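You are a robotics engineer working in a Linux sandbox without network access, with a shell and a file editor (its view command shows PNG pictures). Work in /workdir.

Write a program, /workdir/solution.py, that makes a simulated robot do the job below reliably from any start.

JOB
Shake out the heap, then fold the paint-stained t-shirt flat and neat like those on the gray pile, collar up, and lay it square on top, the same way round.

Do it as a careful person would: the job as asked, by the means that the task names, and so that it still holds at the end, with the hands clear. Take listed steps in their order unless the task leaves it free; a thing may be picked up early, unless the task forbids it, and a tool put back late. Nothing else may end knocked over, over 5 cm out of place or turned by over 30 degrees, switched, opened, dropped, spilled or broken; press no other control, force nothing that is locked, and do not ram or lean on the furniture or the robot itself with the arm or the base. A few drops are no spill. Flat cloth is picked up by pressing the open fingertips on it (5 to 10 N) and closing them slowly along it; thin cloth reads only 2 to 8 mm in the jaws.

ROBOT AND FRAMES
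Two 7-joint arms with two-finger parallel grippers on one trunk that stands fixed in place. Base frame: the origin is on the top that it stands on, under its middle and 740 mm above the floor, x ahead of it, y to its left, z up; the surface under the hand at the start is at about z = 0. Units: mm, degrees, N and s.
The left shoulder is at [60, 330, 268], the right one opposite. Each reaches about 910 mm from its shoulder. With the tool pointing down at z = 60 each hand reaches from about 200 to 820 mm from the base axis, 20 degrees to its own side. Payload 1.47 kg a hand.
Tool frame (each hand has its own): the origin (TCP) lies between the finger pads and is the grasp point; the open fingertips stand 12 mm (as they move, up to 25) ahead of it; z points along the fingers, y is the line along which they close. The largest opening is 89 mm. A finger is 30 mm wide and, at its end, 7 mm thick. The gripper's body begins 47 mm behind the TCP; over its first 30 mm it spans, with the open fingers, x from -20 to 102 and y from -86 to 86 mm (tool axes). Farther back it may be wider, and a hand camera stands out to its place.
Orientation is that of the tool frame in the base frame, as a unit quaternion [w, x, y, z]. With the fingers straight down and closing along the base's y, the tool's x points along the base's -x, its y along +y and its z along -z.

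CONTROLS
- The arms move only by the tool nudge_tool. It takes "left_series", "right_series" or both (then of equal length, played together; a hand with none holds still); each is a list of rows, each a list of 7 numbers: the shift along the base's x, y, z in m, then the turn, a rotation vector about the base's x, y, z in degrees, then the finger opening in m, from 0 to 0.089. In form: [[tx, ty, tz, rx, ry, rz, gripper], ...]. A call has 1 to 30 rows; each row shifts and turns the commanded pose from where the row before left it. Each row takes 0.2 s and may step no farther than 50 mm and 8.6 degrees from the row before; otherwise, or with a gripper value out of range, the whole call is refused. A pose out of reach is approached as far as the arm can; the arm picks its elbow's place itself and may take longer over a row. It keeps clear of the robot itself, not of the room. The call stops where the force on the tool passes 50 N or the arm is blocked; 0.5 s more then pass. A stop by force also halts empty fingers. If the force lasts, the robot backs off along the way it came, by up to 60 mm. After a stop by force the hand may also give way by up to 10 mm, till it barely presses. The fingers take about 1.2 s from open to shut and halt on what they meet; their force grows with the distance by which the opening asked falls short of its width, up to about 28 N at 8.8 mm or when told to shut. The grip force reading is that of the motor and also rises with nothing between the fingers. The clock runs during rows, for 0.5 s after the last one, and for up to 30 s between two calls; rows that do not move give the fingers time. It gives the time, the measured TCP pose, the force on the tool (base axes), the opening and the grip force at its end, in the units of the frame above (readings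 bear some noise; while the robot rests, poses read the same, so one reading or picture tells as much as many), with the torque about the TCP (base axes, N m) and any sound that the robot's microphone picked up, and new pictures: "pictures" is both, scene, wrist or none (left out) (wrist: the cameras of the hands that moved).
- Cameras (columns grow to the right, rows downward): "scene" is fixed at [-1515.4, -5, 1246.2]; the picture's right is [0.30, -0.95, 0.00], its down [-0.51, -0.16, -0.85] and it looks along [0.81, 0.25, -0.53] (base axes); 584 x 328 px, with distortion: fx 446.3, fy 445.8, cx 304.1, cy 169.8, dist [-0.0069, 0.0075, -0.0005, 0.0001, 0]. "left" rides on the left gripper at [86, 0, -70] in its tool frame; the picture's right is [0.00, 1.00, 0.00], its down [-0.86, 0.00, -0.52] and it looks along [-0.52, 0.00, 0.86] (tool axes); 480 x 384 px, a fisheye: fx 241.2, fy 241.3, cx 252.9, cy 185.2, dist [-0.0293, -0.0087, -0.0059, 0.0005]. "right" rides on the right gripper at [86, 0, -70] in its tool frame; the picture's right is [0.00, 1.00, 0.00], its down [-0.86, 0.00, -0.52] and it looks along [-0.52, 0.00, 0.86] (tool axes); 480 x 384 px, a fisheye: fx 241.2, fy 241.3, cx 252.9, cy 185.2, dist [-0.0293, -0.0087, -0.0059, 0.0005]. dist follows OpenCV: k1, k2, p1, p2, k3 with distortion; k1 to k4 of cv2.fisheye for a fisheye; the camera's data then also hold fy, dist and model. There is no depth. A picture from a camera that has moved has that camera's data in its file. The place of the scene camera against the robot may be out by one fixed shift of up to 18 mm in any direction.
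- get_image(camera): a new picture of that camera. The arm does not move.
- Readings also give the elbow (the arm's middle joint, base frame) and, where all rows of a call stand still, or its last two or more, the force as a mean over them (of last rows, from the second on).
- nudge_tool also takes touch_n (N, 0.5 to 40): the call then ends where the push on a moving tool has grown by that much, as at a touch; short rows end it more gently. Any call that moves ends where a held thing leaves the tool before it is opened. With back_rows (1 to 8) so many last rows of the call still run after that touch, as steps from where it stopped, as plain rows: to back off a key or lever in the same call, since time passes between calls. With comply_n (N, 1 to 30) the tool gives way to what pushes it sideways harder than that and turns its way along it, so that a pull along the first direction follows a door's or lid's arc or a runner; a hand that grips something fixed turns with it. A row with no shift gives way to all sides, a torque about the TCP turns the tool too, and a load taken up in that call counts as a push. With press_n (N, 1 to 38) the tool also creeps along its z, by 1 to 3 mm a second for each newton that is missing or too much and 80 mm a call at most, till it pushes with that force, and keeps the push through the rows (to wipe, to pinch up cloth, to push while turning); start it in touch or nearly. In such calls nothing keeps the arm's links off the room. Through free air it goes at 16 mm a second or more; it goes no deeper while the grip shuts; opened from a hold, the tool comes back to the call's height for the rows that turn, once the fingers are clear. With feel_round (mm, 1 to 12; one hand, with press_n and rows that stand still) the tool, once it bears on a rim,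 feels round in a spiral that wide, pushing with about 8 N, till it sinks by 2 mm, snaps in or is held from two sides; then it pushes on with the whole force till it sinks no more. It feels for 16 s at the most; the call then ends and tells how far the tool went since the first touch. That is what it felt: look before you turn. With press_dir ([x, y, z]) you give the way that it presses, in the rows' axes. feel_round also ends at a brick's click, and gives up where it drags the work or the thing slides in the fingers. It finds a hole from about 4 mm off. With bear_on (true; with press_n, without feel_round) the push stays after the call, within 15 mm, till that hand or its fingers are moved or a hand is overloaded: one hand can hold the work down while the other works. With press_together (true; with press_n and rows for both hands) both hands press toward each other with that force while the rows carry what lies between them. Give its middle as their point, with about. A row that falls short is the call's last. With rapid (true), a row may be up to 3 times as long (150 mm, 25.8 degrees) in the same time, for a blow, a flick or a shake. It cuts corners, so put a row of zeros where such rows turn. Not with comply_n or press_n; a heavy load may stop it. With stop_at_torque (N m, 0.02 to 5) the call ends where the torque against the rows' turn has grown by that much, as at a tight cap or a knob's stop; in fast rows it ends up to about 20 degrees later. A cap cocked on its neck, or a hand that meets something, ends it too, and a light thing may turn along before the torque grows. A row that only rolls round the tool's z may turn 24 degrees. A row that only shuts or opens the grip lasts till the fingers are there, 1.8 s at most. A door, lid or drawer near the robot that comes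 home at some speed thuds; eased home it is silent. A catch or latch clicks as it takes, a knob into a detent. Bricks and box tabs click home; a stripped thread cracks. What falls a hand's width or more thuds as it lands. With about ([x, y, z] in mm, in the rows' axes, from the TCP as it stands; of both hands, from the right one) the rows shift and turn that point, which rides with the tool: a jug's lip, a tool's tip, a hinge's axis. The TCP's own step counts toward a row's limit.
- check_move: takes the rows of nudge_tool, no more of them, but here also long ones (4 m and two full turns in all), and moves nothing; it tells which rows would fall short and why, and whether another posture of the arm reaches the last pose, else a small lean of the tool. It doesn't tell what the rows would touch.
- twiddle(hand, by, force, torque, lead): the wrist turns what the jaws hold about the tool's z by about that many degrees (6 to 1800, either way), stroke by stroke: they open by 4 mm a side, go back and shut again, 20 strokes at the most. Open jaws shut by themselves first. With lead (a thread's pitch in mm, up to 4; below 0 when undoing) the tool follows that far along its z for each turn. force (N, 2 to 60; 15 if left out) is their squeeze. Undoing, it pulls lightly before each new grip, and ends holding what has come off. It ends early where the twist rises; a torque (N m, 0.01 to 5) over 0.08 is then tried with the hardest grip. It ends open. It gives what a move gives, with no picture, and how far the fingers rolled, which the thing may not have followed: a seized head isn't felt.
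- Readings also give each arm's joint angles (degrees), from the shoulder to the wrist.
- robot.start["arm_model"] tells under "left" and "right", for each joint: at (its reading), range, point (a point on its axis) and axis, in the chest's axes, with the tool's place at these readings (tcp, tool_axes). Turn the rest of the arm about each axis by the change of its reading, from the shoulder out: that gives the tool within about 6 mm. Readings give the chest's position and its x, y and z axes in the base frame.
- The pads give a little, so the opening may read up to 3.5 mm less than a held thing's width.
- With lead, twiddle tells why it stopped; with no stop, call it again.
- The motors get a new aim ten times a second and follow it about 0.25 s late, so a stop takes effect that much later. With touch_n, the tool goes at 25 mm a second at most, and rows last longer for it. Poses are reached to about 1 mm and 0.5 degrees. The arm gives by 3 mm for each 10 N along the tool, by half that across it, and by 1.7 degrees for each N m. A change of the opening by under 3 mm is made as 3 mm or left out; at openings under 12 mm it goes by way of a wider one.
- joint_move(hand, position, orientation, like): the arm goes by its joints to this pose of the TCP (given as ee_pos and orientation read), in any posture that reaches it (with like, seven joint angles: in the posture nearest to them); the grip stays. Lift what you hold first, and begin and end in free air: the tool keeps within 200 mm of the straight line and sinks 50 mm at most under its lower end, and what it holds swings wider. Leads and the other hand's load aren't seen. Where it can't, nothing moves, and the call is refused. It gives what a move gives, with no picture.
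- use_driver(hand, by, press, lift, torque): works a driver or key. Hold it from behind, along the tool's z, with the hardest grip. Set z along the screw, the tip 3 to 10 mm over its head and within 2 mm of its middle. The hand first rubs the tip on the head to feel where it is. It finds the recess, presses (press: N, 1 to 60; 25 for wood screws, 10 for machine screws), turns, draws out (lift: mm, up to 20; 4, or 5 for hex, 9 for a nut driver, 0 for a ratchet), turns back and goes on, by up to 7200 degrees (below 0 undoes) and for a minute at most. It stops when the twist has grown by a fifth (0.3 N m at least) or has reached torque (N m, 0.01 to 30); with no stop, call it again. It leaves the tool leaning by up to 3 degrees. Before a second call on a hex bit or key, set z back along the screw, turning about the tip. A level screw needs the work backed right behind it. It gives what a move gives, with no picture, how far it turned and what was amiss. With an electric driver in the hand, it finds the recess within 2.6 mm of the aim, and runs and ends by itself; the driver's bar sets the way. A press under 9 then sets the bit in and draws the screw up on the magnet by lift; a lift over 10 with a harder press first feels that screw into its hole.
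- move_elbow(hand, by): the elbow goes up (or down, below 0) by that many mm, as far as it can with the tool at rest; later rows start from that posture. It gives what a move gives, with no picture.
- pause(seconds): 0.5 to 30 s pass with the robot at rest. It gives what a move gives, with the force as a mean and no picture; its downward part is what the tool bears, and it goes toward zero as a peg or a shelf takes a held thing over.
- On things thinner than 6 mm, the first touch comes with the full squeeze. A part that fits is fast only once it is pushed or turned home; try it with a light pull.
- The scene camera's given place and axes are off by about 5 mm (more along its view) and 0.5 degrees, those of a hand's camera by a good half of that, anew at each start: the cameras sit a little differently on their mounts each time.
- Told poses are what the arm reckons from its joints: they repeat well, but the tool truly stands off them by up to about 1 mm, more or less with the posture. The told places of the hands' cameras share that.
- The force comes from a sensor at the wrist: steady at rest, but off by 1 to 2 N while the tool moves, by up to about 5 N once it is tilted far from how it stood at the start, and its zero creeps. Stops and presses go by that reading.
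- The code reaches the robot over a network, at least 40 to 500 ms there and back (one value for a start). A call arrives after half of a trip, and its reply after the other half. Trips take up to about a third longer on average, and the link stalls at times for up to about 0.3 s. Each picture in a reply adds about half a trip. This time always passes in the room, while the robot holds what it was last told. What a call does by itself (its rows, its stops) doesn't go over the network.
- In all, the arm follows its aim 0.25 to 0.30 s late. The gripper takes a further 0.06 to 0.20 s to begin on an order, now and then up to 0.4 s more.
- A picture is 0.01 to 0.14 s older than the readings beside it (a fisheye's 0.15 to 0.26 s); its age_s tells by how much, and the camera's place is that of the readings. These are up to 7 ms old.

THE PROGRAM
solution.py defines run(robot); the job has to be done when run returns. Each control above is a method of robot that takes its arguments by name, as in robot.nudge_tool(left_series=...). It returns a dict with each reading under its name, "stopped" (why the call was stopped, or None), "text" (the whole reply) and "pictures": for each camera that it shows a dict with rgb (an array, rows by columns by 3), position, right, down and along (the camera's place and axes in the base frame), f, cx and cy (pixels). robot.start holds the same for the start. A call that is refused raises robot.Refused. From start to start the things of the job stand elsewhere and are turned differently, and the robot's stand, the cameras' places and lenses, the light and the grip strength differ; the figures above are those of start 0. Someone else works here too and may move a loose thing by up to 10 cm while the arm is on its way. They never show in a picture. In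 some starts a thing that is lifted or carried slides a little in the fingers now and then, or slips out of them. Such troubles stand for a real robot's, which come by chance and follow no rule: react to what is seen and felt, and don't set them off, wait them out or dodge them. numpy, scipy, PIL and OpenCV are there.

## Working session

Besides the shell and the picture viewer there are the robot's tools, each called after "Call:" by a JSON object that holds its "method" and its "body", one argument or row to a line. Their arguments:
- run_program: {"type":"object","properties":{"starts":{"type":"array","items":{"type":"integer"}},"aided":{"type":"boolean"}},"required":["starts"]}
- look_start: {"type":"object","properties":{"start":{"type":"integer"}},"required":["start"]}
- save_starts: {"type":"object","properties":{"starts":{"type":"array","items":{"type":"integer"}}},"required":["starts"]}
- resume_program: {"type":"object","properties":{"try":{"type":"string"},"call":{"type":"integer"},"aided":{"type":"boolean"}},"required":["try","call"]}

Start 0 reads:
t: 0.0
left_ee_pos: [406.5, 220.6, 302.0]
left_orientation: [0.0, 0.0, 1.0, 0.0]
left_wrist_force: [0.0, 0.0, 0.0]
left_wrist_torque: [0.0, 0.0, 0.0]
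left_gripper_width: 88.8
left_finger_force: 0.1
left_joint angles: [54.9, -26.7, -30.3, 126.4, -13.5, 77.4, -149.7]
left_elbow: [28.9, 419.7, 549.9]
right_ee_pos: [388.1, -51.7, 340.9]
right_orientation: [0.0, 0.0, 1.0, 0.0]
right_wrist_force: [0.0, 0.0, 0.0]
right_wrist_torque: [0.0, 0.0, 0.0]
right_gripper_width: 88.8
right_finger_force: 0.0
right_joint angles: [36.5, -9.5, 3.4, 108.6, 0.6, 80.8, -140.2]
right_elbow: [60.8, -324.9, 565.9]
chest position: [0.1, 0.0, 268.1]
chest axes: [[1.0, 0.0004, 0.0], [-0.0004, 1.0, 0.0], [0.0, 0.0, 1.0]]
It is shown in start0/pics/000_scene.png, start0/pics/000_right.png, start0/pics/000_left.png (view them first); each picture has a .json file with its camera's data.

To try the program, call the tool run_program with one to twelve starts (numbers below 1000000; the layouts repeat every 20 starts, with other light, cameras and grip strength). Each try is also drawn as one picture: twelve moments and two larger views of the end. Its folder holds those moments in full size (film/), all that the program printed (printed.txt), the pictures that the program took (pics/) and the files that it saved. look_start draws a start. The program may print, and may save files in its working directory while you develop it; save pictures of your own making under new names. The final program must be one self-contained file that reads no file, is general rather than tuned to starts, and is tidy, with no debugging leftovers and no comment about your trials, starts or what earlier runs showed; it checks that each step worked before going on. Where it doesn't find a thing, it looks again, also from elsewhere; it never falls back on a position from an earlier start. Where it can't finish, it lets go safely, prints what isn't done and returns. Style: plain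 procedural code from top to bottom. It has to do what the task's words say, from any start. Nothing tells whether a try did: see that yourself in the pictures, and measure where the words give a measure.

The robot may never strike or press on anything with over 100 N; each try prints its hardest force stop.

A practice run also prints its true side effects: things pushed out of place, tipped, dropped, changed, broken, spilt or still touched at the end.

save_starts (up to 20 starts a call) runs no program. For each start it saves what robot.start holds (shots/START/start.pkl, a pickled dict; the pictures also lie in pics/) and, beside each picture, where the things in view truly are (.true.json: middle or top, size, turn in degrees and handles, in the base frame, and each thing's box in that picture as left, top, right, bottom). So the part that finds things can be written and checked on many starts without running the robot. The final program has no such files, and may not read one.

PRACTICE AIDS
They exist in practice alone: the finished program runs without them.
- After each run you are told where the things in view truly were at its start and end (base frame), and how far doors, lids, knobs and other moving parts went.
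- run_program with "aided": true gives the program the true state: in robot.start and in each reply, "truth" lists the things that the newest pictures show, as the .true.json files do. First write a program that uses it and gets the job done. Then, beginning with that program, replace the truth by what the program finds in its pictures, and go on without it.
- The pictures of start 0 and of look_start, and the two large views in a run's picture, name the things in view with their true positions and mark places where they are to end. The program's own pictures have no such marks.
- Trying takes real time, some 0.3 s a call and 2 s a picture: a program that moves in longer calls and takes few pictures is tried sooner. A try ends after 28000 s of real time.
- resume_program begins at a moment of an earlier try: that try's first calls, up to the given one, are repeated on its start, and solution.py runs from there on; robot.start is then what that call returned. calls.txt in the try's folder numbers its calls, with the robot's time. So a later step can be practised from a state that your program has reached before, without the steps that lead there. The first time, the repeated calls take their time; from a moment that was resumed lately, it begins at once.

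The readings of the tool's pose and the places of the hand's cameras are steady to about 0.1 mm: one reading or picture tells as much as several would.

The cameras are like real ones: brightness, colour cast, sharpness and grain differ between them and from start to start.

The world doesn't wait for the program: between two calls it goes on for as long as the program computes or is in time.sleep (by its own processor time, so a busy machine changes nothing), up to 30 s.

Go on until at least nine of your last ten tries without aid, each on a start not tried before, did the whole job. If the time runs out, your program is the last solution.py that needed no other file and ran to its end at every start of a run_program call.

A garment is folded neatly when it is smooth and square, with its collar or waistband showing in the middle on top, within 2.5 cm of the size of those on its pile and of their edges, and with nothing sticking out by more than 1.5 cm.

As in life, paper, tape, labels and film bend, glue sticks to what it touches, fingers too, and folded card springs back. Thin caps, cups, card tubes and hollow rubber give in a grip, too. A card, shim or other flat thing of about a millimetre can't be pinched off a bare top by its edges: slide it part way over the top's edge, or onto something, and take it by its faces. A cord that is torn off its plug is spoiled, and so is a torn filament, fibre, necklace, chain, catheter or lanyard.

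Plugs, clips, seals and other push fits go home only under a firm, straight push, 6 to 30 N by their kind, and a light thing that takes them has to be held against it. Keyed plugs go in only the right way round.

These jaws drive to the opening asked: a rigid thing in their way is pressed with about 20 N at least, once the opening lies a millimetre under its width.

```bash
cd /workdir; ls -laR . | head -50; cat start0/pics/*.json; nproc; free -g; python3 -c "import cv2, scipy, numpy; print(cv2.__version__, scipy.__version__, numpy.__version__)"; pip list 2>/dev/null
```

```text
.:
total 16
drwxr-xr-x  4 agent agent 4096 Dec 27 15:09 .
drwxr-xr-x 22 root  root  4096 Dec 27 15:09 ..
drwxr-xr-x  2 agent agent 4096 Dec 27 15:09 pics
drwxr-xr-x  3 agent agent 4096 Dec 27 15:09 start0

./pics:
total 8
drwxr-xr-x 2 agent agent 4096 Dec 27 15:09 .
drwxr-xr-x 4 agent agent 4096 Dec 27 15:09 ..

./start0:
total 12
drwxr-xr-x 3 agent agent 4096 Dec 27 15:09 .
drwxr-xr-x 4 agent agent 4096 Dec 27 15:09 ..
drwxr-xr-x 2 agent agent 4096 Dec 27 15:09 pics

./start0/pics:
total 744
drwxr-xr-x 2 agent agent   4096 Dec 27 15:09 .
drwxr-xr-x 3 agent agent   4096 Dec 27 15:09 ..
-rw-r--r-- 1 agent agent    269 Jan  1  1970 000_left.json
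-rw-r--r-- 1 agent agent 206815 Jan  1  1970 000_left.png
-rw-r--r-- 1 agent agent    269 Jan  1  1970 000_right.json
-rw-r--r-- 1 agent agent 229351 Jan  1  1970 000_right.png
-rw-r--r-- 1 agent agent    275 Jan  1  1970 000_scene.json
-rw-r--r-- 1 agent agent 299825 Jan  1  1970 000_scene.png
{"position": [320.5, 221.3, 372.4], "right": [-0.002, 1.0, 0.0006], "down": [0.8566, 0.0013, 0.5159], "along": [0.5159, 0.0016, -0.8566], "f": 241.2, "cx": 252.9, "cy": 185.2, "fy": 241.3, "dist": [-0.0293, -0.0087, -0.0059, 0.0005], "model": "fisheye", "age_s": 0.197}{"position": [300.9, -51.1, 410.1], "right": [-0.0026, 1.0, 0.0004], "down": [0.8564, 0.002, 0.5164], "along": [0.5164, 0.0017, -0.8564], "f": 241.2, "cx": 252.9, "cy": 185.2, "fy": 241.3, "dist": [-0.0293, -0.0087, -0.0059, 0.0005], "model": "fisheye", "age_s": 0.207}{"position": [-1515.4, -5.0, 1246.2], "right": [0.2992, -0.9542, 0.0], "down": [-0.508, -0.1593, -0.8465], "along": [0.8077, 0.2532, -0.5324], "f": 446.3, "cx": 304.1, "cy": 169.8, "fy": 445.8, "dist": [-0.0069, 0.0075, -0.0005, 0.0001, 0], "model": "radial", "age_s": 0.109}2
               total        used        free      shared  buff/cache   available
Mem:               3           0           3           0           0           3
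Swap:              0           0           0
4.12.0 1.16.1 2.3.5
```

View /workdir/start0/pics/000_scene.png

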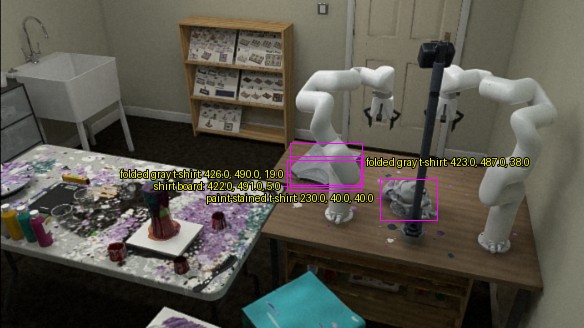

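View /workdir/start0/pics/000_left.png

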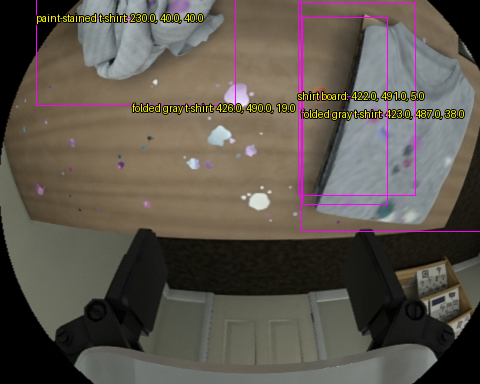

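View /workdir/start0/pics/000_right.png

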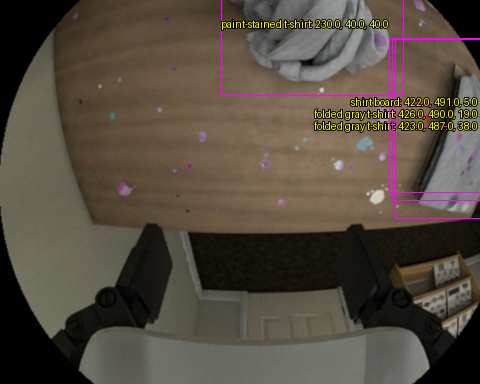

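Call:
{"method": "save_starts", "body": {
  "starts": [0,1,2,3,4,5,6,7,8,9,10,11,12,13,14,15,16,17,18,19]
}}

```text
shots/0: start.pkl, pics/000_scene.true.json, pics/000_right.true.json, pics/000_left.true.json
shots/1: start.pkl, pics/000_scene.true.json, pics/000_right.true.json, pics/000_left.true.json
shots/2: start.pkl, pics/000_scene.true.json, pics/000_right.true.json, pics/000_left.true.json
shots/3: start.pkl, pics/000_scene.true.json, pics/000_right.true.json, pics/000_left.true.json
shots/4: start.pkl, pics/000_scene.true.json, pics/000_right.true.json, pics/000_left.true.json
shots/5: start.pkl, pics/000_scene.true.json, pics/000_right.true.json, pics/000_left.true.json
shots/6: start.pkl, pics/000_scene.true.json, pics/000_right.true.json, pics/000_left.true.json
shots/7: start.pkl, pics/000_scene.true.json, pics/000_right.true.json, pics/000_left.true.json
shots/8: start.pkl, pics/000_scene.true.json, pics/000_right.true.json, pics/000_left.true.json
shots/9: start.pkl, pics/000_scene.true.json, pics/000_right.true.json, pics/000_left.true.json
shots/10: start.pkl, pics/000_scene.true.json, pics/000_right.true.json, pics/000_left.true.json
shots/11: start.pkl, pics/000_scene.true.json, pics/000_right.true.json, pics/000_left.true.json
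shots/12: start.pkl, pics/000_scene.true.json, pics/000_right.true.json, pics/000_left.true.json
shots/13: start.pkl, pics/000_scene.true.json, pics/000_right.true.json, pics/000_left.true.json
shots/14: start.pkl, pics/000_scene.true.json, pics/000_right.true.json, pics/000_left.true.json
shots/15: start.pkl, pics/000_scene.true.json, pics/000_right.true.json, pics/000_left.true.json
shots/16: start.pkl, pics/000_scene.true.json, pics/000_right.true.json, pics/000_left.true.json
shots/17: start.pkl, pics/000_scene.true.json, pics/000_right.true.json, pics/000_left.true.json
shots/18: start.pkl, pics/000_scene.true.json, pics/000_right.true.json, pics/000_left.true.json
shots/19: start.pkl, pics/000_scene.true.json, pics/000_right.true.json, pics/000_left.true.json
```

Call:
{"method": "look_start", "body": {
  "start": 1
}}

```text
t: 0.0
left_ee_pos: [386.6, 254.6, 358.2]
left_orientation: [0.0, -0.001, 1.0, 0.0]
left_wrist_force: [0.0, 0.0, 0.0]
left_wrist_torque: [0.0, 0.0, 0.0]
left_gripper_width: 88.7
left_finger_force: 0.1
left_joint angles: [76.3, -42.2, -41.2, 119.8, -26.3, 94.0, -138.7]
left_elbow: [54.0, 501.1, 511.9]
right_ee_pos: [389.1, -45.8, 317.1]
right_orientation: [-0.001, 0.0, 1.0, 0.0]
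right_wrist_force: [0.0, 0.0, 0.0]
right_wrist_torque: [0.0, 0.0, 0.0]
right_gripper_width: 88.7
right_finger_force: 0.1
right_joint angles: [36.8, -8.7, 3.7, 111.6, 0.6, 77.1, -139.6]
right_elbow: [64.1, -323.0, 565.9]
chest position: [0.1, -0.1, 267.9]
chest axes: [[1.0, 0.0004, 0.0], [-0.0004, 1.0, 0.0], [0.0, 0.0, 1.0]]
pictures: runs/002_start1/pics/000_scene.png, runs/002_start1/pics/000_right.png, runs/002_start1/pics/000_left.png
```

```bash
cd /workdir; cat shots/0/pics/000_scene.true.json; echo; python3 -c "
import pickle, json
s=pickle.load(open('shots/0/start.pkl','rb'))
for k,v in s.items():
    if k!='pictures': print(k, v)
print({k:list(v.keys()) for k,v in s['pictures'].items()})
for i in range(20):
    t=json.load(open(f'shots/{i}/pics/000_scene.true.json'))
    print(i, t)
"
```

```text
{"time_s": 0.0, "things": [{"name": "paint-stained t-shirt", "centre": [230.0, 40.0, 40.0], "corners": [[132.0, 93.0, 5.0], [173.0, -93.0, 9.0], [320.0, -35.0, 1.0], [267.0, 177.0, 2.0]], "top_z": 131.0, "own_corners": [[167.0, -87.0, 2.0], [223.0, 41.0, 1.0], [291.0, -59.0, 2.0], [146.0, -16.0, 1.0]], "lies_open": 0.13, "neck": [267.0, 177.0, 2.0], "box": [380, 179, 437, 220]}, {"name": "folded gray t-shirt", "centre": [423.0, 487.0, 38.0], "size": [286.0, 372.0, 20.0], "yaw": 80.0, "tilt": 0, "foot_top_z": [29.0, 48.0], "box": [290, 143, 362, 185]}, {"name": "folded gray t-shirt", "centre": [426.0, 490.0, 19.0], "size": [286.0, 372.0, 20.0], "yaw": 79.0, "tilt": 0, "foot_top_z": [9.0, 29.0], "box": [290, 156, 361, 187]}, {"name": "shirt board", "centre": [422.0, 491.0, 5.0], "size": [270.0, 330.0, 9.0], "yaw": 80.0, "tilt": 0, "foot_top_z": [0.0, 9.0], "box": [287, 160, 361, 190]}]}
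stopped None
text t: 0.0
left_ee_pos: [406.5, 220.6, 302.0]
left_orientation: [0.0, 0.0, 1.0, 0.0]
left_wrist_force: [0.0, 0.0, 0.0]
left_wrist_torque: [0.0, 0.0, 0.0]
left_gripper_width: 88.8
left_finger_force: 0.1
left_joint angles: [54.9, -26.7, -30.3, 126.4, -13.5, 77.4, -149.7]
left_elbow: [28.9, 419.7, 549.9]
right_ee_pos: [388.1, -51.7, 340.9]
right_orientation: [0.0, 0.0, 1.0, 0.0]
right_wrist_force: [0.0, 0.0, 0.0]
right_wrist_torque: [0.0, 0.0, 0.0]
right_gripper_width: 88.8
right_finger_force: 0.0
right_joint angles: [36.5, -9.5, 3.4, 108.6, 0.6, 80.8, -140.2]
right_elbow: [60.8, -324.9, 565.9]
chest position: [0.1, 0.0, 268.1]
chest axes: [[1.0, 0.0004, 0.0], [-0.0004, 1.0, 0.0], [0.0, 0.0, 1.0]]
t 0.0
left_ee_pos [406.5, 220.6, 302.0]
left_orientation [0.0, 0.0, 1.0, 0.0]
left_wrist_force [0.0, 0.0, 0.0]
left_wrist_torque [0.0, 0.0, 0.0]
left_gripper_width 88.8
left_finger_force 0.1
left_joint angles [54.9, -26.7, -30.3, 126.4, -13.5, 77.4, -149.7]
left_elbow [28.9, 419.7, 549.9]
right_ee_pos [388.1, -51.7, 340.9]
right_orientation [0.0, 0.0, 1.0, 0.0]
right_wrist_force [0.0, 0.0, 0.0]
right_wrist_torque [0.0, 0.0, 0.0]
right_gripper_width 88.8
right_finger_force 0.0
right_joint angles [36.5, -9.5, 3.4, 108.6, 0.6, 80.8, -140.2]
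right_elbow [60.8, -324.9, 565.9]
chest position [0.1, 0.0, 268.1]
chest axes [[1.0, 0.0004, 0.0], [-0.0004, 1.0, 0.0], [0.0, 0.0, 1.0]]
arm_model {'left': {'at': [54.87, -26.72, -30.33, 126.43, -13.46, 77.42, -149.74], 'range': [[-175.0, 175.0], [-116.0, 118.0], [-175.0, 175.0], [-3.0, 181.0], [-175.0, 175.0], [-95.0, 178.0], [-175.0, 175.0]], 'point': [[60.0, 330.0, 0.0], [60.0, 330.0, 0.0], [-15.8, 437.7, 261.8], [29.2, 419.9, 282.1], [341.2, 258.7, 281.0], [341.2, 258.7, 281.0], [406.8, 220.4, 183.9]], 'axis': [[0.0, 0.0, -1.0], [0.8178, 0.5755, 0.0], [0.2587, -0.3677, -0.8932], [0.4463, 0.8656, -0.227], [-0.8429, 0.4918, 0.2182], [0.504, 0.8637, 0.0001], [0.0003, -0.0003, 1.0]], 'slides': [False, False, False, False, False, False, False], 'tcp': [406.7, 220.5, 34.1], 'tool_axes': [[-1.0, 0.0002, 0.0003], [0.0002, 1.0, 0.0003], [-0.0003, 0.0003, -1.0]]}, 'right': {'at': [36.55, -9.48, 3.38, 108.62, 0.56, 80.82, -140.22], 'range': [[-175.0, 175.0], [-116.0, 118.0], [-175.0, 175.0], [-3.0, 181.0], [-175.0, 175.0], [-95.0, 178.0], [-175.0, 175.0]], 'point': [[60.0, -330.0, 0.0], [60.0, -330.0, 0.0], [21.2, -358.7, 289.0], [60.9, -325.5, 297.7], [329.7, -100.6, 319.7], [329.7, -100.6, 319.7], [388.1, -51.9, 222.7]], 'axis': [[0.0, 0.0, 1.0], [-0.5955, 0.8034, 0.0], [-0.1323, -0.0981, 0.9863], [-0.6412, 0.7673, -0.0097], [0.7586, 0.6319, -0.1592], [-0.64, 0.7683, 0.0], [0.0003, 0.0002, -1.0]], 'slides': [False, False, False, False, False, False, False], 'tcp': [388.2, -51.9, 72.9], 'tool_axes': [[-1.0, -0.0003, -0.0003], [-0.0003, 1.0, 0.0002], [0.0003, 0.0002, -1.0]]}}
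{'scene': ['position', 'right', 'down', 'along', 'f', 'cx', 'cy', 'fy', 'dist', 'model', 'age_s', 'rgb'], 'right': ['position', 'right', 'down', 'along', 'f', 'cx', 'cy', 'fy', 'dist', 'model', 'age_s', 'rgb'], 'left': ['position', 'right', 'down', 'along', 'f', 'cx', 'cy', 'fy', 'dist', 'model', 'age_s', 'rgb']}
0 {'time_s': 0.0, 'things': [{'name': 'paint-stained t-shirt', 'centre': [230.0, 40.0, 40.0], 'corners': [[132.0, 93.0, 5.0], [173.0, -93.0, 9.0], [320.0, -35.0, 1.0], [267.0, 177.0, 2.0]], 'top_z': 131.0, 'own_corners': [[167.0, -87.0, 2.0], [223.0, 41.0, 1.0], [291.0, -59.0, 2.0], [146.0, -16.0, 1.0]], 'lies_open': 0.13, 'neck': [267.0, 177.0, 2.0], 'box': [380, 179, 437, 220]}, {'name': 'folded gray t-shirt', 'centre': [423.0, 487.0, 38.0], 'size': [286.0, 372.0, 20.0], 'yaw': 80.0, 'tilt': 0, 'foot_top_z': [29.0, 48.0], 'box': [290, 143, 362, 185]}, {'name': 'folded gray t-shirt', 'centre': [426.0, 490.0, 19.0], 'size': [286.0, 372.0, 20.0], 'yaw': 79.0, 'tilt': 0, 'foot_top_z': [9.0, 29.0], 'box': [290, 156, 361, 187]}, {'name': 'shirt board', 'centre': [422.0, 491.0, 5.0], 'size': [270.0, 330.0, 9.0], 'yaw': 80.0, 'tilt': 0, 'foot_top_z': [0.0, 9.0], 'box': [287, 160, 361, 190]}]}
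1 {'time_s': 0.0, 'things': [{'name': 'paint-stained t-shirt', 'centre': [230.0, 40.0, 40.0], 'corners': [[127.0, -2.0, 5.0], [298.0, -87.0, 9.0], [345.0, 63.0, 1.0], [147.0, 155.0, 2.0]], 'top_z': 131.0, 'own_corners': [[289.0, -88.0, 2.0], [225.0, 35.0, 1.0], [346.0, 25.0, 2.0], [221.0, -61.0, 1.0]], 'lies_open': 0.13, 'neck': [147.0, 155.0, 2.0], 'box': [121, 204, 221, 282]}, {'name': 'folded gray t-shirt', 'centre': [412.0, 409.0, 38.0], 'size': [286.0, 372.0, 20.0], 'yaw': 93.0, 'tilt': 0, 'foot_top_z': [29.0, 48.0], 'box': [218, 262, 343, 340]}, {'name': 'folded gray t-shirt', 'centre': [415.0, 412.0, 19.0], 'size': [286.0, 372.0, 20.0], 'yaw': 92.0, 'tilt': 0, 'foot_top_z': [9.0, 29.0], 'box': [336, 288, 345, 340]}, {'name': 'shirt board', 'centre': [410.0, 413.0, 5.0], 'size': [270.0, 330.0, 9.0], 'yaw': 93.0, 'tilt': 0, 'foot_top_z': [0.0, 9.0]}]}
2 {'time_s': 0.0, 'things': [{'name': 'paint-stained t-shirt', 'centre': [230.0, 40.0, 40.0], 'corners': [[111.0, 121.0, 9.0], [176.0, -62.0, 16.0], [357.0, -23.0, 2.0], [301.0, 126.0, 5.0]], 'top_z': 131.0, 'own_corners': [[118.0, 126.0, 2.0], [232.0, 47.0, 1.0], [121.0, 0.0, 2.0], [191.0, 134.0, 1.0]], 'lies_open': 0.13, 'neck': [357.0, -23.0, 2.0], 'box': [392, 123, 446, 176]}, {'name': 'folded gray t-shirt', 'centre': [413.0, 337.0, 38.0], 'size': [286.0, 372.0, 20.0], 'yaw': 98.0, 'tilt': 0, 'foot_top_z': [29.0, 48.0], 'box': [294, 100, 350, 158]}, {'name': 'folded gray t-shirt', 'centre': [415.0, 340.0, 19.0], 'size': [286.0, 372.0, 20.0], 'yaw': 97.0, 'tilt': 0, 'foot_top_z': [9.0, 29.0], 'box': [294, 110, 350, 161]}, {'name': 'shirt board', 'centre': [411.0, 340.0, 5.0], 'size': [270.0, 330.0, 9.0], 'yaw': 98.0, 'tilt': 0, 'foot_top_z': [0.0, 9.0], 'box': [295, 114, 349, 164]}]}
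3 {'time_s': 0.0, 'things': [{'name': 'paint-stained t-shirt', 'centre': [230.0, 40.0, 40.0], 'corners': [[86.0, 54.0, 9.0], [223.0, -75.0, 18.0], [372.0, 45.0, 2.0], [251.0, 149.0, 5.0]], 'top_z': 131.0, 'own_corners': [[90.0, 62.0, 2.0], [228.0, 47.0, 1.0], [153.0, -48.0, 2.0], [151.0, 104.0, 1.0]], 'lies_open': 0.13, 'neck': [372.0, 45.0, 2.0], 'box': [400, 160, 462, 216]}, {'name': 'folded gray t-shirt', 'centre': [413.0, 452.0, 38.0], 'size': [286.0, 372.0, 20.0], 'yaw': 110.0, 'tilt': 0, 'foot_top_z': [29.0, 48.0], 'box': [294, 128, 343, 176]}, {'name': 'folded gray t-shirt', 'centre': [414.0, 455.0, 19.0], 'size': [286.0, 372.0, 20.0], 'yaw': 109.0, 'tilt': 0, 'foot_top_z': [9.0, 29.0], 'box': [294, 134, 343, 179]}, {'name': 'shirt board', 'centre': [410.0, 454.0, 5.0], 'size': [270.0, 330.0, 9.0], 'yaw': 110.0, 'tilt': 0, 'foot_top_z': [0.0, 9.0], 'box': [294, 137, 343, 181]}]}
4 {'time_s': 0.0, 'things': [{'name': 'paint-stained t-shirt', 'centre': [230.0, 40.0, 40.0], 'corners': [[98.0, 99.0, 9.0], [187.0, -67.0, 18.0], [366.0, 0.0, 2.0], [285.0, 137.0, 5.0]], 'top_z': 131.0, 'own_corners': [[104.0, 105.0, 2.0], [231.0, 47.0, 1.0], [129.0, -19.0, 2.0], [175.0, 125.0, 1.0]], 'lies_open': 0.13, 'neck': [366.0, 0.0, 2.0], 'box': [363, 90, 409, 141]}, {'name': 'folded gray t-shirt', 'centre': [444.0, 421.0, 38.0], 'size': [286.0, 372.0, 20.0], 'yaw': 87.0, 'tilt': 0, 'foot_top_z': [29.0, 48.0], 'box': [261, 79, 328, 133]}, {'name': 'folded gray t-shirt', 'centre': [447.0, 424.0, 19.0], 'size': [286.0, 372.0, 20.0], 'yaw': 85.0, 'tilt': 0, 'foot_top_z': [9.0, 29.0], 'box': [261, 87, 329, 135]}, {'name': 'shirt board', 'centre': [442.0, 424.0, 5.0], 'size': [270.0, 330.0, 9.0], 'yaw': 86.0, 'tilt': 0, 'foot_top_z': [0.0, 9.0], 'box': [262, 90, 330, 137]}]}
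5 {'time_s': 0.0, 'things': [{'name': 'paint-stained t-shirt', 'centre': [230.0, 40.0, 40.0], 'corners': [[127.0, -17.0, 1.0], [344.0, -44.0, 2.0], [315.0, 112.0, 5.0], [127.0, 140.0, 9.0]], 'top_z': 131.0, 'own_corners': [[134.0, 144.0, 2.0], [233.0, 46.0, 1.0], [115.0, 19.0, 2.0], [208.0, 139.0, 1.0]], 'lies_open': 0.13, 'neck': [344.0, -44.0, 2.0], 'box': [408, 145, 474, 198]}, {'name': 'folded gray t-shirt', 'centre': [425.0, 461.0, 38.0], 'size': [286.0, 372.0, 20.0], 'yaw': 94.0, 'tilt': 0, 'foot_top_z': [29.0, 48.0], 'box': [294, 126, 360, 171]}, {'name': 'folded gray t-shirt', 'centre': [427.0, 464.0, 19.0], 'size': [286.0, 372.0, 20.0], 'yaw': 92.0, 'tilt': 0, 'foot_top_z': [9.0, 29.0], 'box': [294, 147, 359, 174]}, {'name': 'shirt board', 'centre': [423.0, 464.0, 5.0], 'size': [270.0, 330.0, 9.0], 'yaw': 93.0, 'tilt': 0, 'foot_top_z': [0.0, 9.0], 'box': [294, 135, 359, 175]}]}
6 {'time_s': 0.0, 'things': [{'name': 'paint-stained t-shirt', 'centre': [230.0, 40.0, 40.0], 'corners': [[122.0, 14.0, 5.0], [277.0, -96.0, 9.0], [347.0, 44.0, 1.0], [167.0, 167.0, 2.0]], 'top_z': 131.0, 'own_corners': [[268.0, -96.0, 2.0], [224.0, 36.0, 1.0], [342.0, 7.0, 2.0], [205.0, -58.0, 1.0]], 'lies_open': 0.13, 'neck': [167.0, 167.0, 2.0], 'box': [317, 89, 353, 116]}, {'name': 'folded gray t-shirt', 'centre': [428.0, 471.0, 38.0], 'size': [286.0, 372.0, 20.0], 'yaw': 97.0, 'tilt': 0, 'foot_top_z': [29.0, 48.0], 'box': [218, 95, 289, 144]}, {'name': 'folded gray t-shirt', 'centre': [431.0, 474.0, 19.0], 'size': [286.0, 372.0, 20.0], 'yaw': 96.0, 'tilt': 0, 'foot_top_z': [9.0, 29.0], 'box': [219, 116, 289, 146]}, {'name': 'shirt board', 'centre': [426.0, 474.0, 5.0], 'size': [270.0, 330.0, 9.0], 'yaw': 96.0, 'tilt': 0, 'foot_top_z': [0.0, 9.0], 'box': [221, 120, 292, 151]}]}
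7 {'time_s': 0.0, 'things': [{'name': 'paint-stained t-shirt', 'centre': [230.0, 40.0, 40.0], 'corners': [[120.0, 20.0, 5.0], [269.0, -99.0, 9.0], [347.0, 38.0, 1.0], [173.0, 170.0, 2.0]], 'top_z': 131.0, 'own_corners': [[261.0, -98.0, 2.0], [224.0, 36.0, 1.0], [340.0, 1.0, 2.0], [200.0, -57.0, 1.0]], 'lies_open': 0.13, 'neck': [173.0, 170.0, 2.0], 'box': [138, 186, 228, 255]}, {'name': 'folded gray t-shirt', 'centre': [422.0, 456.0, 38.0], 'size': [286.0, 372.0, 20.0], 'yaw': 108.0, 'tilt': 0, 'foot_top_z': [29.0, 48.0], 'box': [225, 256, 340, 340]}, {'name': 'folded gray t-shirt', 'centre': [424.0, 459.0, 19.0], 'size': [286.0, 372.0, 20.0], 'yaw': 106.0, 'tilt': 0, 'foot_top_z': [9.0, 29.0], 'box': [337, 270, 340, 336]}, {'name': 'shirt board', 'centre': [420.0, 458.0, 5.0], 'size': [270.0, 330.0, 9.0], 'yaw': 107.0, 'tilt': 0, 'foot_top_z': [0.0, 9.0]}]}
8 {'time_s': 0.0, 'things': [{'name': 'paint-stained t-shirt', 'centre': [230.0, 40.0, 40.0], 'corners': [[92.0, 83.0, 9.0], [200.0, -71.0, 18.0], [370.0, 16.0, 2.0], [273.0, 143.0, 5.0]], 'top_z': 131.0, 'own_corners': [[98.0, 90.0, 2.0], [230.0, 47.0, 1.0], [137.0, -30.0, 2.0], [166.0, 118.0, 1.0]], 'lies_open': 0.13, 'neck': [370.0, 16.0, 2.0], 'box': [396, 167, 458, 222]}, {'name': 'folded gray t-shirt', 'centre': [402.0, 485.0, 38.0], 'size': [286.0, 372.0, 20.0], 'yaw': 71.0, 'tilt': 0, 'foot_top_z': [29.0, 48.0], 'box': [276, 126, 335, 182]}, {'name': 'folded gray t-shirt', 'centre': [405.0, 487.0, 19.0], 'size': [286.0, 372.0, 20.0], 'yaw': 70.0, 'tilt': 0, 'foot_top_z': [9.0, 29.0], 'box': [276, 161, 335, 185]}, {'name': 'shirt board', 'centre': [401.0, 489.0, 5.0], 'size': [270.0, 330.0, 9.0], 'yaw': 71.0, 'tilt': 0, 'foot_top_z': [0.0, 9.0], 'box': [272, 164, 335, 191]}]}
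9 {'time_s': 0.0, 'things': [{'name': 'paint-stained t-shirt', 'centre': [230.0, 40.0, 40.0], 'corners': [[119.0, 6.0, 16.0], [275.0, -94.0, 2.0], [341.0, 51.0, 5.0], [203.0, 182.0, 9.0]], 'top_z': 131.0, 'own_corners': [[211.0, 180.0, 2.0], [236.0, 44.0, 1.0], [124.0, 89.0, 2.0], [268.0, 134.0, 1.0]], 'lies_open': 0.13, 'neck': [275.0, -94.0, 2.0], 'box': [158, 246, 270, 333]}, {'name': 'folded gray t-shirt', 'centre': [463.0, 458.0, 38.0], 'size': [286.0, 372.0, 20.0], 'yaw': 94.0, 'tilt': 0, 'foot_top_z': [29.0, 48.0], 'box': [326, 289, 454, 340]}, {'name': 'folded gray t-shirt', 'centre': [465.0, 461.0, 19.0], 'size': [286.0, 372.0, 20.0], 'yaw': 92.0, 'tilt': 0, 'foot_top_z': [9.0, 29.0]}, {'name': 'shirt board', 'centre': [461.0, 461.0, 5.0], 'size': [270.0, 330.0, 9.0], 'yaw': 93.0, 'tilt': 0, 'foot_top_z': [0.0, 9.0]}]}
10 {'time_s': 0.0, 'things': [{'name': 'paint-stained t-shirt', 'centre': [230.0, 40.0, 40.0], 'corners': [[94.0, -9.0, 9.0], [281.0, -64.0, 16.0], [356.0, 105.0, 2.0], [203.0, 148.0, 5.0]], 'top_z': 131.0, 'own_corners': [[94.0, 0.0, 2.0], [226.0, 46.0, 1.0], [198.0, -72.0, 2.0], [131.0, 64.0, 1.0]], 'lies_open': 0.13, 'neck': [356.0, 105.0, 2.0], 'box': [410, 138, 470, 193]}, {'name': 'folded gray t-shirt', 'centre': [429.0, 507.0, 38.0], 'size': [286.0, 372.0, 20.0], 'yaw': 106.0, 'tilt': 0, 'foot_top_z': [29.0, 48.0], 'box': [271, 114, 358, 165]}, {'name': 'folded gray t-shirt', 'centre': [431.0, 511.0, 19.0], 'size': [286.0, 372.0, 20.0], 'yaw': 105.0, 'tilt': 0, 'foot_top_z': [9.0, 29.0], 'box': [271, 125, 356, 169]}, {'name': 'shirt board', 'centre': [426.0, 510.0, 5.0], 'size': [270.0, 330.0, 9.0], 'yaw': 105.0, 'tilt': 0, 'foot_top_z': [0.0, 9.0], 'box': [272, 129, 358, 171]}]}
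11 {'time_s': 0.0, 'things': [{'name': 'paint-stained t-shirt', 'centre': [230.0, 40.0, 40.0], 'corners': [[89.0, 29.0, 2.0], [213.0, -70.0, 5.0], [374.0, 32.0, 9.0], [232.0, 155.0, 18.0]], 'top_z': 131.0, 'own_corners': [[371.0, 24.0, 2.0], [232.0, 33.0, 1.0], [303.0, 131.0, 2.0], [311.0, -20.0, 1.0]], 'lies_open': 0.13, 'neck': [89.0, 29.0, 2.0], 'box': [406, 122, 459, 181]}, {'name': 'folded gray t-shirt', 'centre': [415.0, 498.0, 38.0], 'size': [286.0, 372.0, 20.0], 'yaw': 80.0, 'tilt': 0, 'foot_top_z': [29.0, 48.0], 'box': [261, 89, 336, 156]}, {'name': 'folded gray t-shirt', 'centre': [418.0, 500.0, 19.0], 'size': [286.0, 372.0, 20.0], 'yaw': 79.0, 'tilt': 0, 'foot_top_z': [9.0, 29.0], 'box': [261, 137, 334, 159]}, {'name': 'shirt board', 'centre': [413.0, 501.0, 5.0], 'size': [270.0, 330.0, 9.0], 'yaw': 80.0, 'tilt': 0, 'foot_top_z': [0.0, 9.0], 'box': [261, 147, 333, 160]}]}
12 {'time_s': 0.0, 'things': [{'name': 'paint-stained t-shirt', 'centre': [230.0, 40.0, 40.0], 'corners': [[129.0, 86.0, 5.0], [183.0, -96.0, 9.0], [343.0, 14.0, 16.0], [258.0, 179.0, 2.0]], 'top_z': 131.0, 'own_corners': [[176.0, -91.0, 2.0], [223.0, 40.0, 1.0], [298.0, -55.0, 2.0], [150.0, -22.0, 1.0]], 'lies_open': 0.13, 'neck': [258.0, 179.0, 2.0], 'box': [372, 115, 437, 164]}, {'name': 'folded gray t-shirt', 'centre': [428.0, 362.0, 38.0], 'size': [286.0, 372.0, 20.0], 'yaw': 87.0, 'tilt': 0, 'foot_top_z': [29.0, 48.0], 'box': [279, 83, 352, 149]}, {'name': 'folded gray t-shirt', 'centre': [431.0, 365.0, 19.0], 'size': [286.0, 372.0, 20.0], 'yaw': 86.0, 'tilt': 0, 'foot_top_z': [9.0, 29.0], 'box': [280, 95, 330, 151]}, {'name': 'shirt board', 'centre': [426.0, 366.0, 5.0], 'size': [270.0, 330.0, 9.0], 'yaw': 87.0, 'tilt': 0, 'foot_top_z': [0.0, 9.0], 'box': [280, 96, 332, 152]}]}
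13 {'time_s': 0.0, 'things': [{'name': 'paint-stained t-shirt', 'centre': [230.0, 40.0, 40.0], 'corners': [[89.0, 55.0, 2.0], [193.0, -65.0, 5.0], [370.0, 6.0, 9.0], [290.0, 141.0, 1.0]], 'top_z': 131.0, 'own_corners': [[365.0, -1.0, 2.0], [231.0, 33.0, 1.0], [318.0, 116.0, 2.0], [299.0, -34.0, 1.0]], 'lies_open': 0.13, 'neck': [89.0, 55.0, 2.0], 'box': [396, 98, 440, 151]}, {'name': 'folded gray t-shirt', 'centre': [440.0, 365.0, 38.0], 'size': [286.0, 372.0, 20.0], 'yaw': 104.0, 'tilt': 0, 'foot_top_z': [29.0, 48.0], 'box': [271, 78, 353, 137]}, {'name': 'folded gray t-shirt', 'centre': [442.0, 368.0, 19.0], 'size': [286.0, 372.0, 20.0], 'yaw': 103.0, 'tilt': 0, 'foot_top_z': [9.0, 29.0], 'box': [271, 98, 353, 141]}, {'name': 'shirt board', 'centre': [438.0, 368.0, 5.0], 'size': [270.0, 330.0, 9.0], 'yaw': 104.0, 'tilt': 0, 'foot_top_z': [0.0, 9.0], 'box': [272, 102, 353, 146]}]}
14 {'time_s': 0.0, 'things': [{'name': 'paint-stained t-shirt', 'centre': [230.0, 40.0, 40.0], 'corners': [[124.0, -11.0, 1.0], [339.0, -50.0, 2.0], [319.0, 108.0, 5.0], [132.0, 146.0, 9.0]], 'top_z': 131.0, 'own_corners': [[140.0, 149.0, 2.0], [234.0, 46.0, 1.0], [114.0, 25.0, 2.0], [213.0, 140.0, 1.0]], 'lies_open': 0.13, 'neck': [339.0, -50.0, 2.0], 'box': [394, 171, 461, 228]}, {'name': 'folded gray t-shirt', 'centre': [426.0, 440.0, 38.0], 'size': [286.0, 372.0, 20.0], 'yaw': 81.0, 'tilt': 0, 'foot_top_z': [29.0, 48.0], 'box': [295, 136, 375, 181]}, {'name': 'folded gray t-shirt', 'centre': [429.0, 442.0, 19.0], 'size': [286.0, 372.0, 20.0], 'yaw': 80.0, 'tilt': 0, 'foot_top_z': [9.0, 29.0], 'box': [294, 148, 374, 188]}, {'name': 'shirt board', 'centre': [425.0, 443.0, 5.0], 'size': [270.0, 330.0, 9.0], 'yaw': 80.0, 'tilt': 0, 'foot_top_z': [0.0, 9.0], 'box': [292, 152, 373, 188]}]}
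15 {'time_s': 0.0, 'things': [{'name': 'paint-stained t-shirt', 'centre': [230.0, 40.0, 40.0], 'corners': [[135.0, -18.0, 5.0], [317.0, -75.0, 9.0], [340.0, 81.0, 1.0], [130.0, 140.0, 2.0]], 'top_z': 131.0, 'own_corners': [[309.0, -78.0, 2.0], [226.0, 34.0, 1.0], [347.0, 43.0, 2.0], [237.0, -61.0, 1.0]], 'lies_open': 0.13, 'neck': [130.0, 140.0, 2.0], 'box': [383, 102, 439, 151]}, {'name': 'folded gray t-shirt', 'centre': [437.0, 470.0, 38.0], 'size': [286.0, 372.0, 20.0], 'yaw': 102.0, 'tilt': 0, 'foot_top_z': [29.0, 48.0], 'box': [253, 67, 316, 136]}, {'name': 'folded gray t-shirt', 'centre': [439.0, 473.0, 19.0], 'size': [286.0, 372.0, 20.0], 'yaw': 101.0, 'tilt': 0, 'foot_top_z': [9.0, 29.0], 'box': [254, 85, 322, 139]}, {'name': 'shirt board', 'centre': [435.0, 473.0, 5.0], 'size': [270.0, 330.0, 9.0], 'yaw': 101.0, 'tilt': 0, 'foot_top_z': [0.0, 9.0], 'box': [255, 89, 325, 143]}]}
16 {'time_s': 0.0, 'things': [{'name': 'paint-stained t-shirt', 'centre': [230.0, 40.0, 40.0], 'corners': [[126.0, 95.0, 1.0], [222.0, -101.0, 2.0], [337.0, 8.0, 5.0], [258.0, 182.0, 9.0]], 'top_z': 131.0, 'own_corners': [[265.0, 177.0, 2.0], [237.0, 41.0, 1.0], [150.0, 125.0, 2.0], [301.0, 113.0, 1.0]], 'lies_open': 0.13, 'neck': [222.0, -101.0, 2.0], 'box': [395, 181, 474, 237]}, {'name': 'folded gray t-shirt', 'centre': [421.0, 405.0, 38.0], 'size': [286.0, 372.0, 20.0], 'yaw': 92.0, 'tilt': 0, 'foot_top_z': [29.0, 48.0], 'box': [310, 155, 385, 194]}, {'name': 'folded gray t-shirt', 'centre': [423.0, 408.0, 19.0], 'size': [286.0, 372.0, 20.0], 'yaw': 91.0, 'tilt': 0, 'foot_top_z': [9.0, 29.0], 'box': [309, 162, 385, 197]}, {'name': 'shirt board', 'centre': [419.0, 408.0, 5.0], 'size': [270.0, 330.0, 9.0], 'yaw': 91.0, 'tilt': 0, 'foot_top_z': [0.0, 9.0], 'box': [308, 167, 384, 203]}]}
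17 {'time_s': 0.0, 'things': [{'name': 'paint-stained t-shirt', 'centre': [230.0, 40.0, 40.0], 'corners': [[139.0, -24.0, 5.0], [324.0, -69.0, 9.0], [309.0, 125.0, 16.0], [124.0, 134.0, 2.0]], 'top_z': 131.0, 'own_corners': [[316.0, -72.0, 2.0], [226.0, 34.0, 1.0], [346.0, 51.0, 2.0], [243.0, -61.0, 1.0]], 'lies_open': 0.13, 'neck': [124.0, 134.0, 2.0], 'box': [401, 191, 475, 240]}, {'name': 'folded gray t-shirt', 'centre': [441.0, 502.0, 38.0], 'size': [286.0, 372.0, 20.0], 'yaw': 79.0, 'tilt': 0, 'foot_top_z': [29.0, 48.0], 'box': [292, 145, 377, 188]}, {'name': 'folded gray t-shirt', 'centre': [444.0, 505.0, 19.0], 'size': [286.0, 372.0, 20.0], 'yaw': 78.0, 'tilt': 0, 'foot_top_z': [9.0, 29.0], 'box': [291, 158, 377, 192]}, {'name': 'shirt board', 'centre': [440.0, 506.0, 5.0], 'size': [270.0, 330.0, 9.0], 'yaw': 78.0, 'tilt': 0, 'foot_top_z': [0.0, 9.0], 'box': [288, 162, 376, 194]}]}
18 {'time_s': 0.0, 'things': [{'name': 'paint-stained t-shirt', 'centre': [230.0, 40.0, 40.0], 'corners': [[114.0, 24.0, 1.0], [306.0, -79.0, 2.0], [335.0, 77.0, 5.0], [169.0, 171.0, 9.0]], 'top_z': 131.0, 'own_corners': [[178.0, 172.0, 2.0], [235.0, 45.0, 1.0], [115.0, 61.0, 2.0], [245.0, 140.0, 1.0]], 'lies_open': 0.13, 'neck': [306.0, -79.0, 2.0], 'box': [399, 133, 467, 189]}, {'name': 'folded gray t-shirt', 'centre': [445.0, 473.0, 38.0], 'size': [286.0, 372.0, 20.0], 'yaw': 92.0, 'tilt': 0, 'foot_top_z': [29.0, 48.0], 'box': [290, 102, 355, 155]}, {'name': 'folded gray t-shirt', 'centre': [448.0, 476.0, 19.0], 'size': [286.0, 372.0, 20.0], 'yaw': 90.0, 'tilt': 0, 'foot_top_z': [9.0, 29.0], 'box': [289, 128, 354, 157]}, {'name': 'shirt board', 'centre': [443.0, 476.0, 5.0], 'size': [270.0, 330.0, 9.0], 'yaw': 91.0, 'tilt': 0, 'foot_top_z': [0.0, 9.0], 'box': [290, 150, 354, 158]}]}
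19 {'time_s': 0.0, 'things': [{'name': 'paint-stained t-shirt', 'centre': [230.0, 40.0, 40.0], 'corners': [[104.0, -30.0, 9.0], [297.0, -55.0, 16.0], [343.0, 125.0, 2.0], [185.0, 142.0, 5.0]], 'top_z': 132.0, 'own_corners': [[103.0, -22.0, 2.0], [225.0, 45.0, 1.0], [217.0, -76.0, 2.0], [129.0, 47.0, 1.0]], 'lies_open': 0.13, 'neck': [343.0, 125.0, 2.0], 'box': [344, 96, 394, 139]}, {'name': 'folded gray t-shirt', 'centre': [405.0, 369.0, 38.0], 'size': [286.0, 372.0, 20.0], 'yaw': 99.0, 'tilt': 0, 'foot_top_z': [29.0, 48.0], 'box': [263, 79, 331, 139]}, {'name': 'folded gray t-shirt', 'centre': [407.0, 372.0, 19.0], 'size': [286.0, 372.0, 20.0], 'yaw': 98.0, 'tilt': 0, 'foot_top_z': [9.0, 29.0], 'box': [260, 101, 313, 141]}, {'name': 'shirt board', 'centre': [403.0, 372.0, 5.0], 'size': [270.0, 330.0, 9.0], 'yaw': 98.0, 'tilt': 0, 'foot_top_z': [0.0, 9.0], 'box': [259, 101, 314, 146]}]}
```

```bash
cd /workdir; mkdir -p v; python3 -c "
import pickle, cv2, numpy as np
ims=[];L=[]
for i in range(20):
    s=pickle.load(open(f'shots/{i}/start.pkl','rb'))
    p=s['pictures']
    ims.append(p['scene']['rgb'][:,:,::-1])
    L.append(p['left']['rgb'][:,:,::-1])
    print(i,p['scene']['position'],p['scene']['rgb'].shape, p['scene']['f'], p['left']['f'], p['left']['rgb'].shape, s['left_ee_pos'], s['right_ee_pos'])
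cv2.imwrite('v/scenes.png',np.vstack([np.hstack(ims[r*3:r*3+3]) for r in range(4)]))
cv2.imwrite('v/lefts.png',np.vstack([np.hstack(L[r*4:r*4+4]) for r in range(3)]))
"
```

```text
0 [-1515.4    -5.   1246.2] (328, 584, 3) 446.3 241.2 (384, 480, 3) [406.5, 220.6, 302.0] [388.1, -51.7, 340.9]
1 [ 851.2  576.2 1005.3] (328, 584, 3) 417.9 241.2 (384, 480, 3) [386.6, 254.6, 358.2] [389.1, -45.8, 317.1]
2 [-761.2  656.8 1023.2] (328, 584, 3) 362.2 241.2 (384, 480, 3) [345.3, 185.0, 353.2] [495.6, -87.2, 349.2]
3 [-914.6  346.3  887.6] (328, 584, 3) 359.3 241.2 (384, 480, 3) [386.2, 254.2, 314.9] [379.4, -95.1, 349.9]
4 [-644.1  732.1 1110.1] (328, 584, 3) 312.1 241.2 (384, 480, 3) [405.6, 224.0, 322.4] [374.3, -113.9, 308.6]
5 [-973.1  530.3  793.6] (328, 584, 3) 371.5 241.2 (384, 480, 3) [396.1, 290.6, 292.2] [386.1, -66.6, 302.2]
6 [-557.4  931.4 1081.1] (328, 584, 3) 250.3 241.2 (384, 480, 3) [371.8, 275.8, 346.6] [446.9, -120.8, 276.5]
7 [914.  663.6 905.9] (328, 584, 3) 383.9 241.2 (384, 480, 3) [385.2, 256.3, 315.7] [374.6, -114.3, 349.2]
8 [-1154.8   250.2  1138. ] (328, 584, 3) 446.3 241.2 (384, 480, 3) [386.8, 252.9, 335.4] [382.4, -86.2, 292.2]
9 [ 809.1  220.1 1023. ] (328, 584, 3) 446.3 241.2 (384, 480, 3) [370.1, 277.6, 369.8] [371.9, -122.6, 335.5]
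10 [-942.   570.1  837.8] (328, 584, 3) 379.0 241.2 (384, 480, 3) [380.3, 262.7, 333.3] [383.6, -79.0, 312.1]
11 [-713.8  595.7 1092.2] (328, 584, 3) 387.3 241.2 (384, 480, 3) [391.3, 246.8, 314.9] [379.9, -95.0, 362.7]
12 [-864.3  650.6 1411.7] (328, 584, 3) 446.3 241.2 (384, 480, 3) [371.6, 275.6, 311.9] [379.2, -97.4, 369.8]
13 [-785.4  788.3  955.8] (328, 584, 3) 373.6 241.2 (384, 480, 3) [428.5, 318.3, 289.1] [383.8, -79.6, 304.2]
14 [-868.6  285.4  919.5] (328, 584, 3) 351.7 241.2 (384, 480, 3) [396.7, 238.3, 302.0] [485.8, -83.2, 373.5]
15 [-662.1  638.9 1123.1] (328, 584, 3) 357.4 241.2 (384, 480, 3) [363.1, 286.7, 333.7] [385.0, -70.8, 312.7]
16 [-923.5  107.7  781.8] (328, 584, 3) 351.6 241.2 (384, 480, 3) [399.1, 234.1, 313.6] [452.7, -93.5, 278.5]
17 [-879.5   82.4  833.1] (328, 584, 3) 353.5 241.2 (384, 480, 3) [397.5, 238.5, 321.7] [451.0, -104.7, 280.9]
18 [-848.6  498.7  970.9] (328, 584, 3) 371.7 241.2 (384, 480, 3) [409.4, 215.6, 323.8] [387.1, -58.4, 339.6]
19 [-599.8  735.3 1139.9] (328, 584, 3) 294.0 241.2 (384, 480, 3) [388.7, 252.2, 336.5] [387.4, -57.1, 311.9]
```

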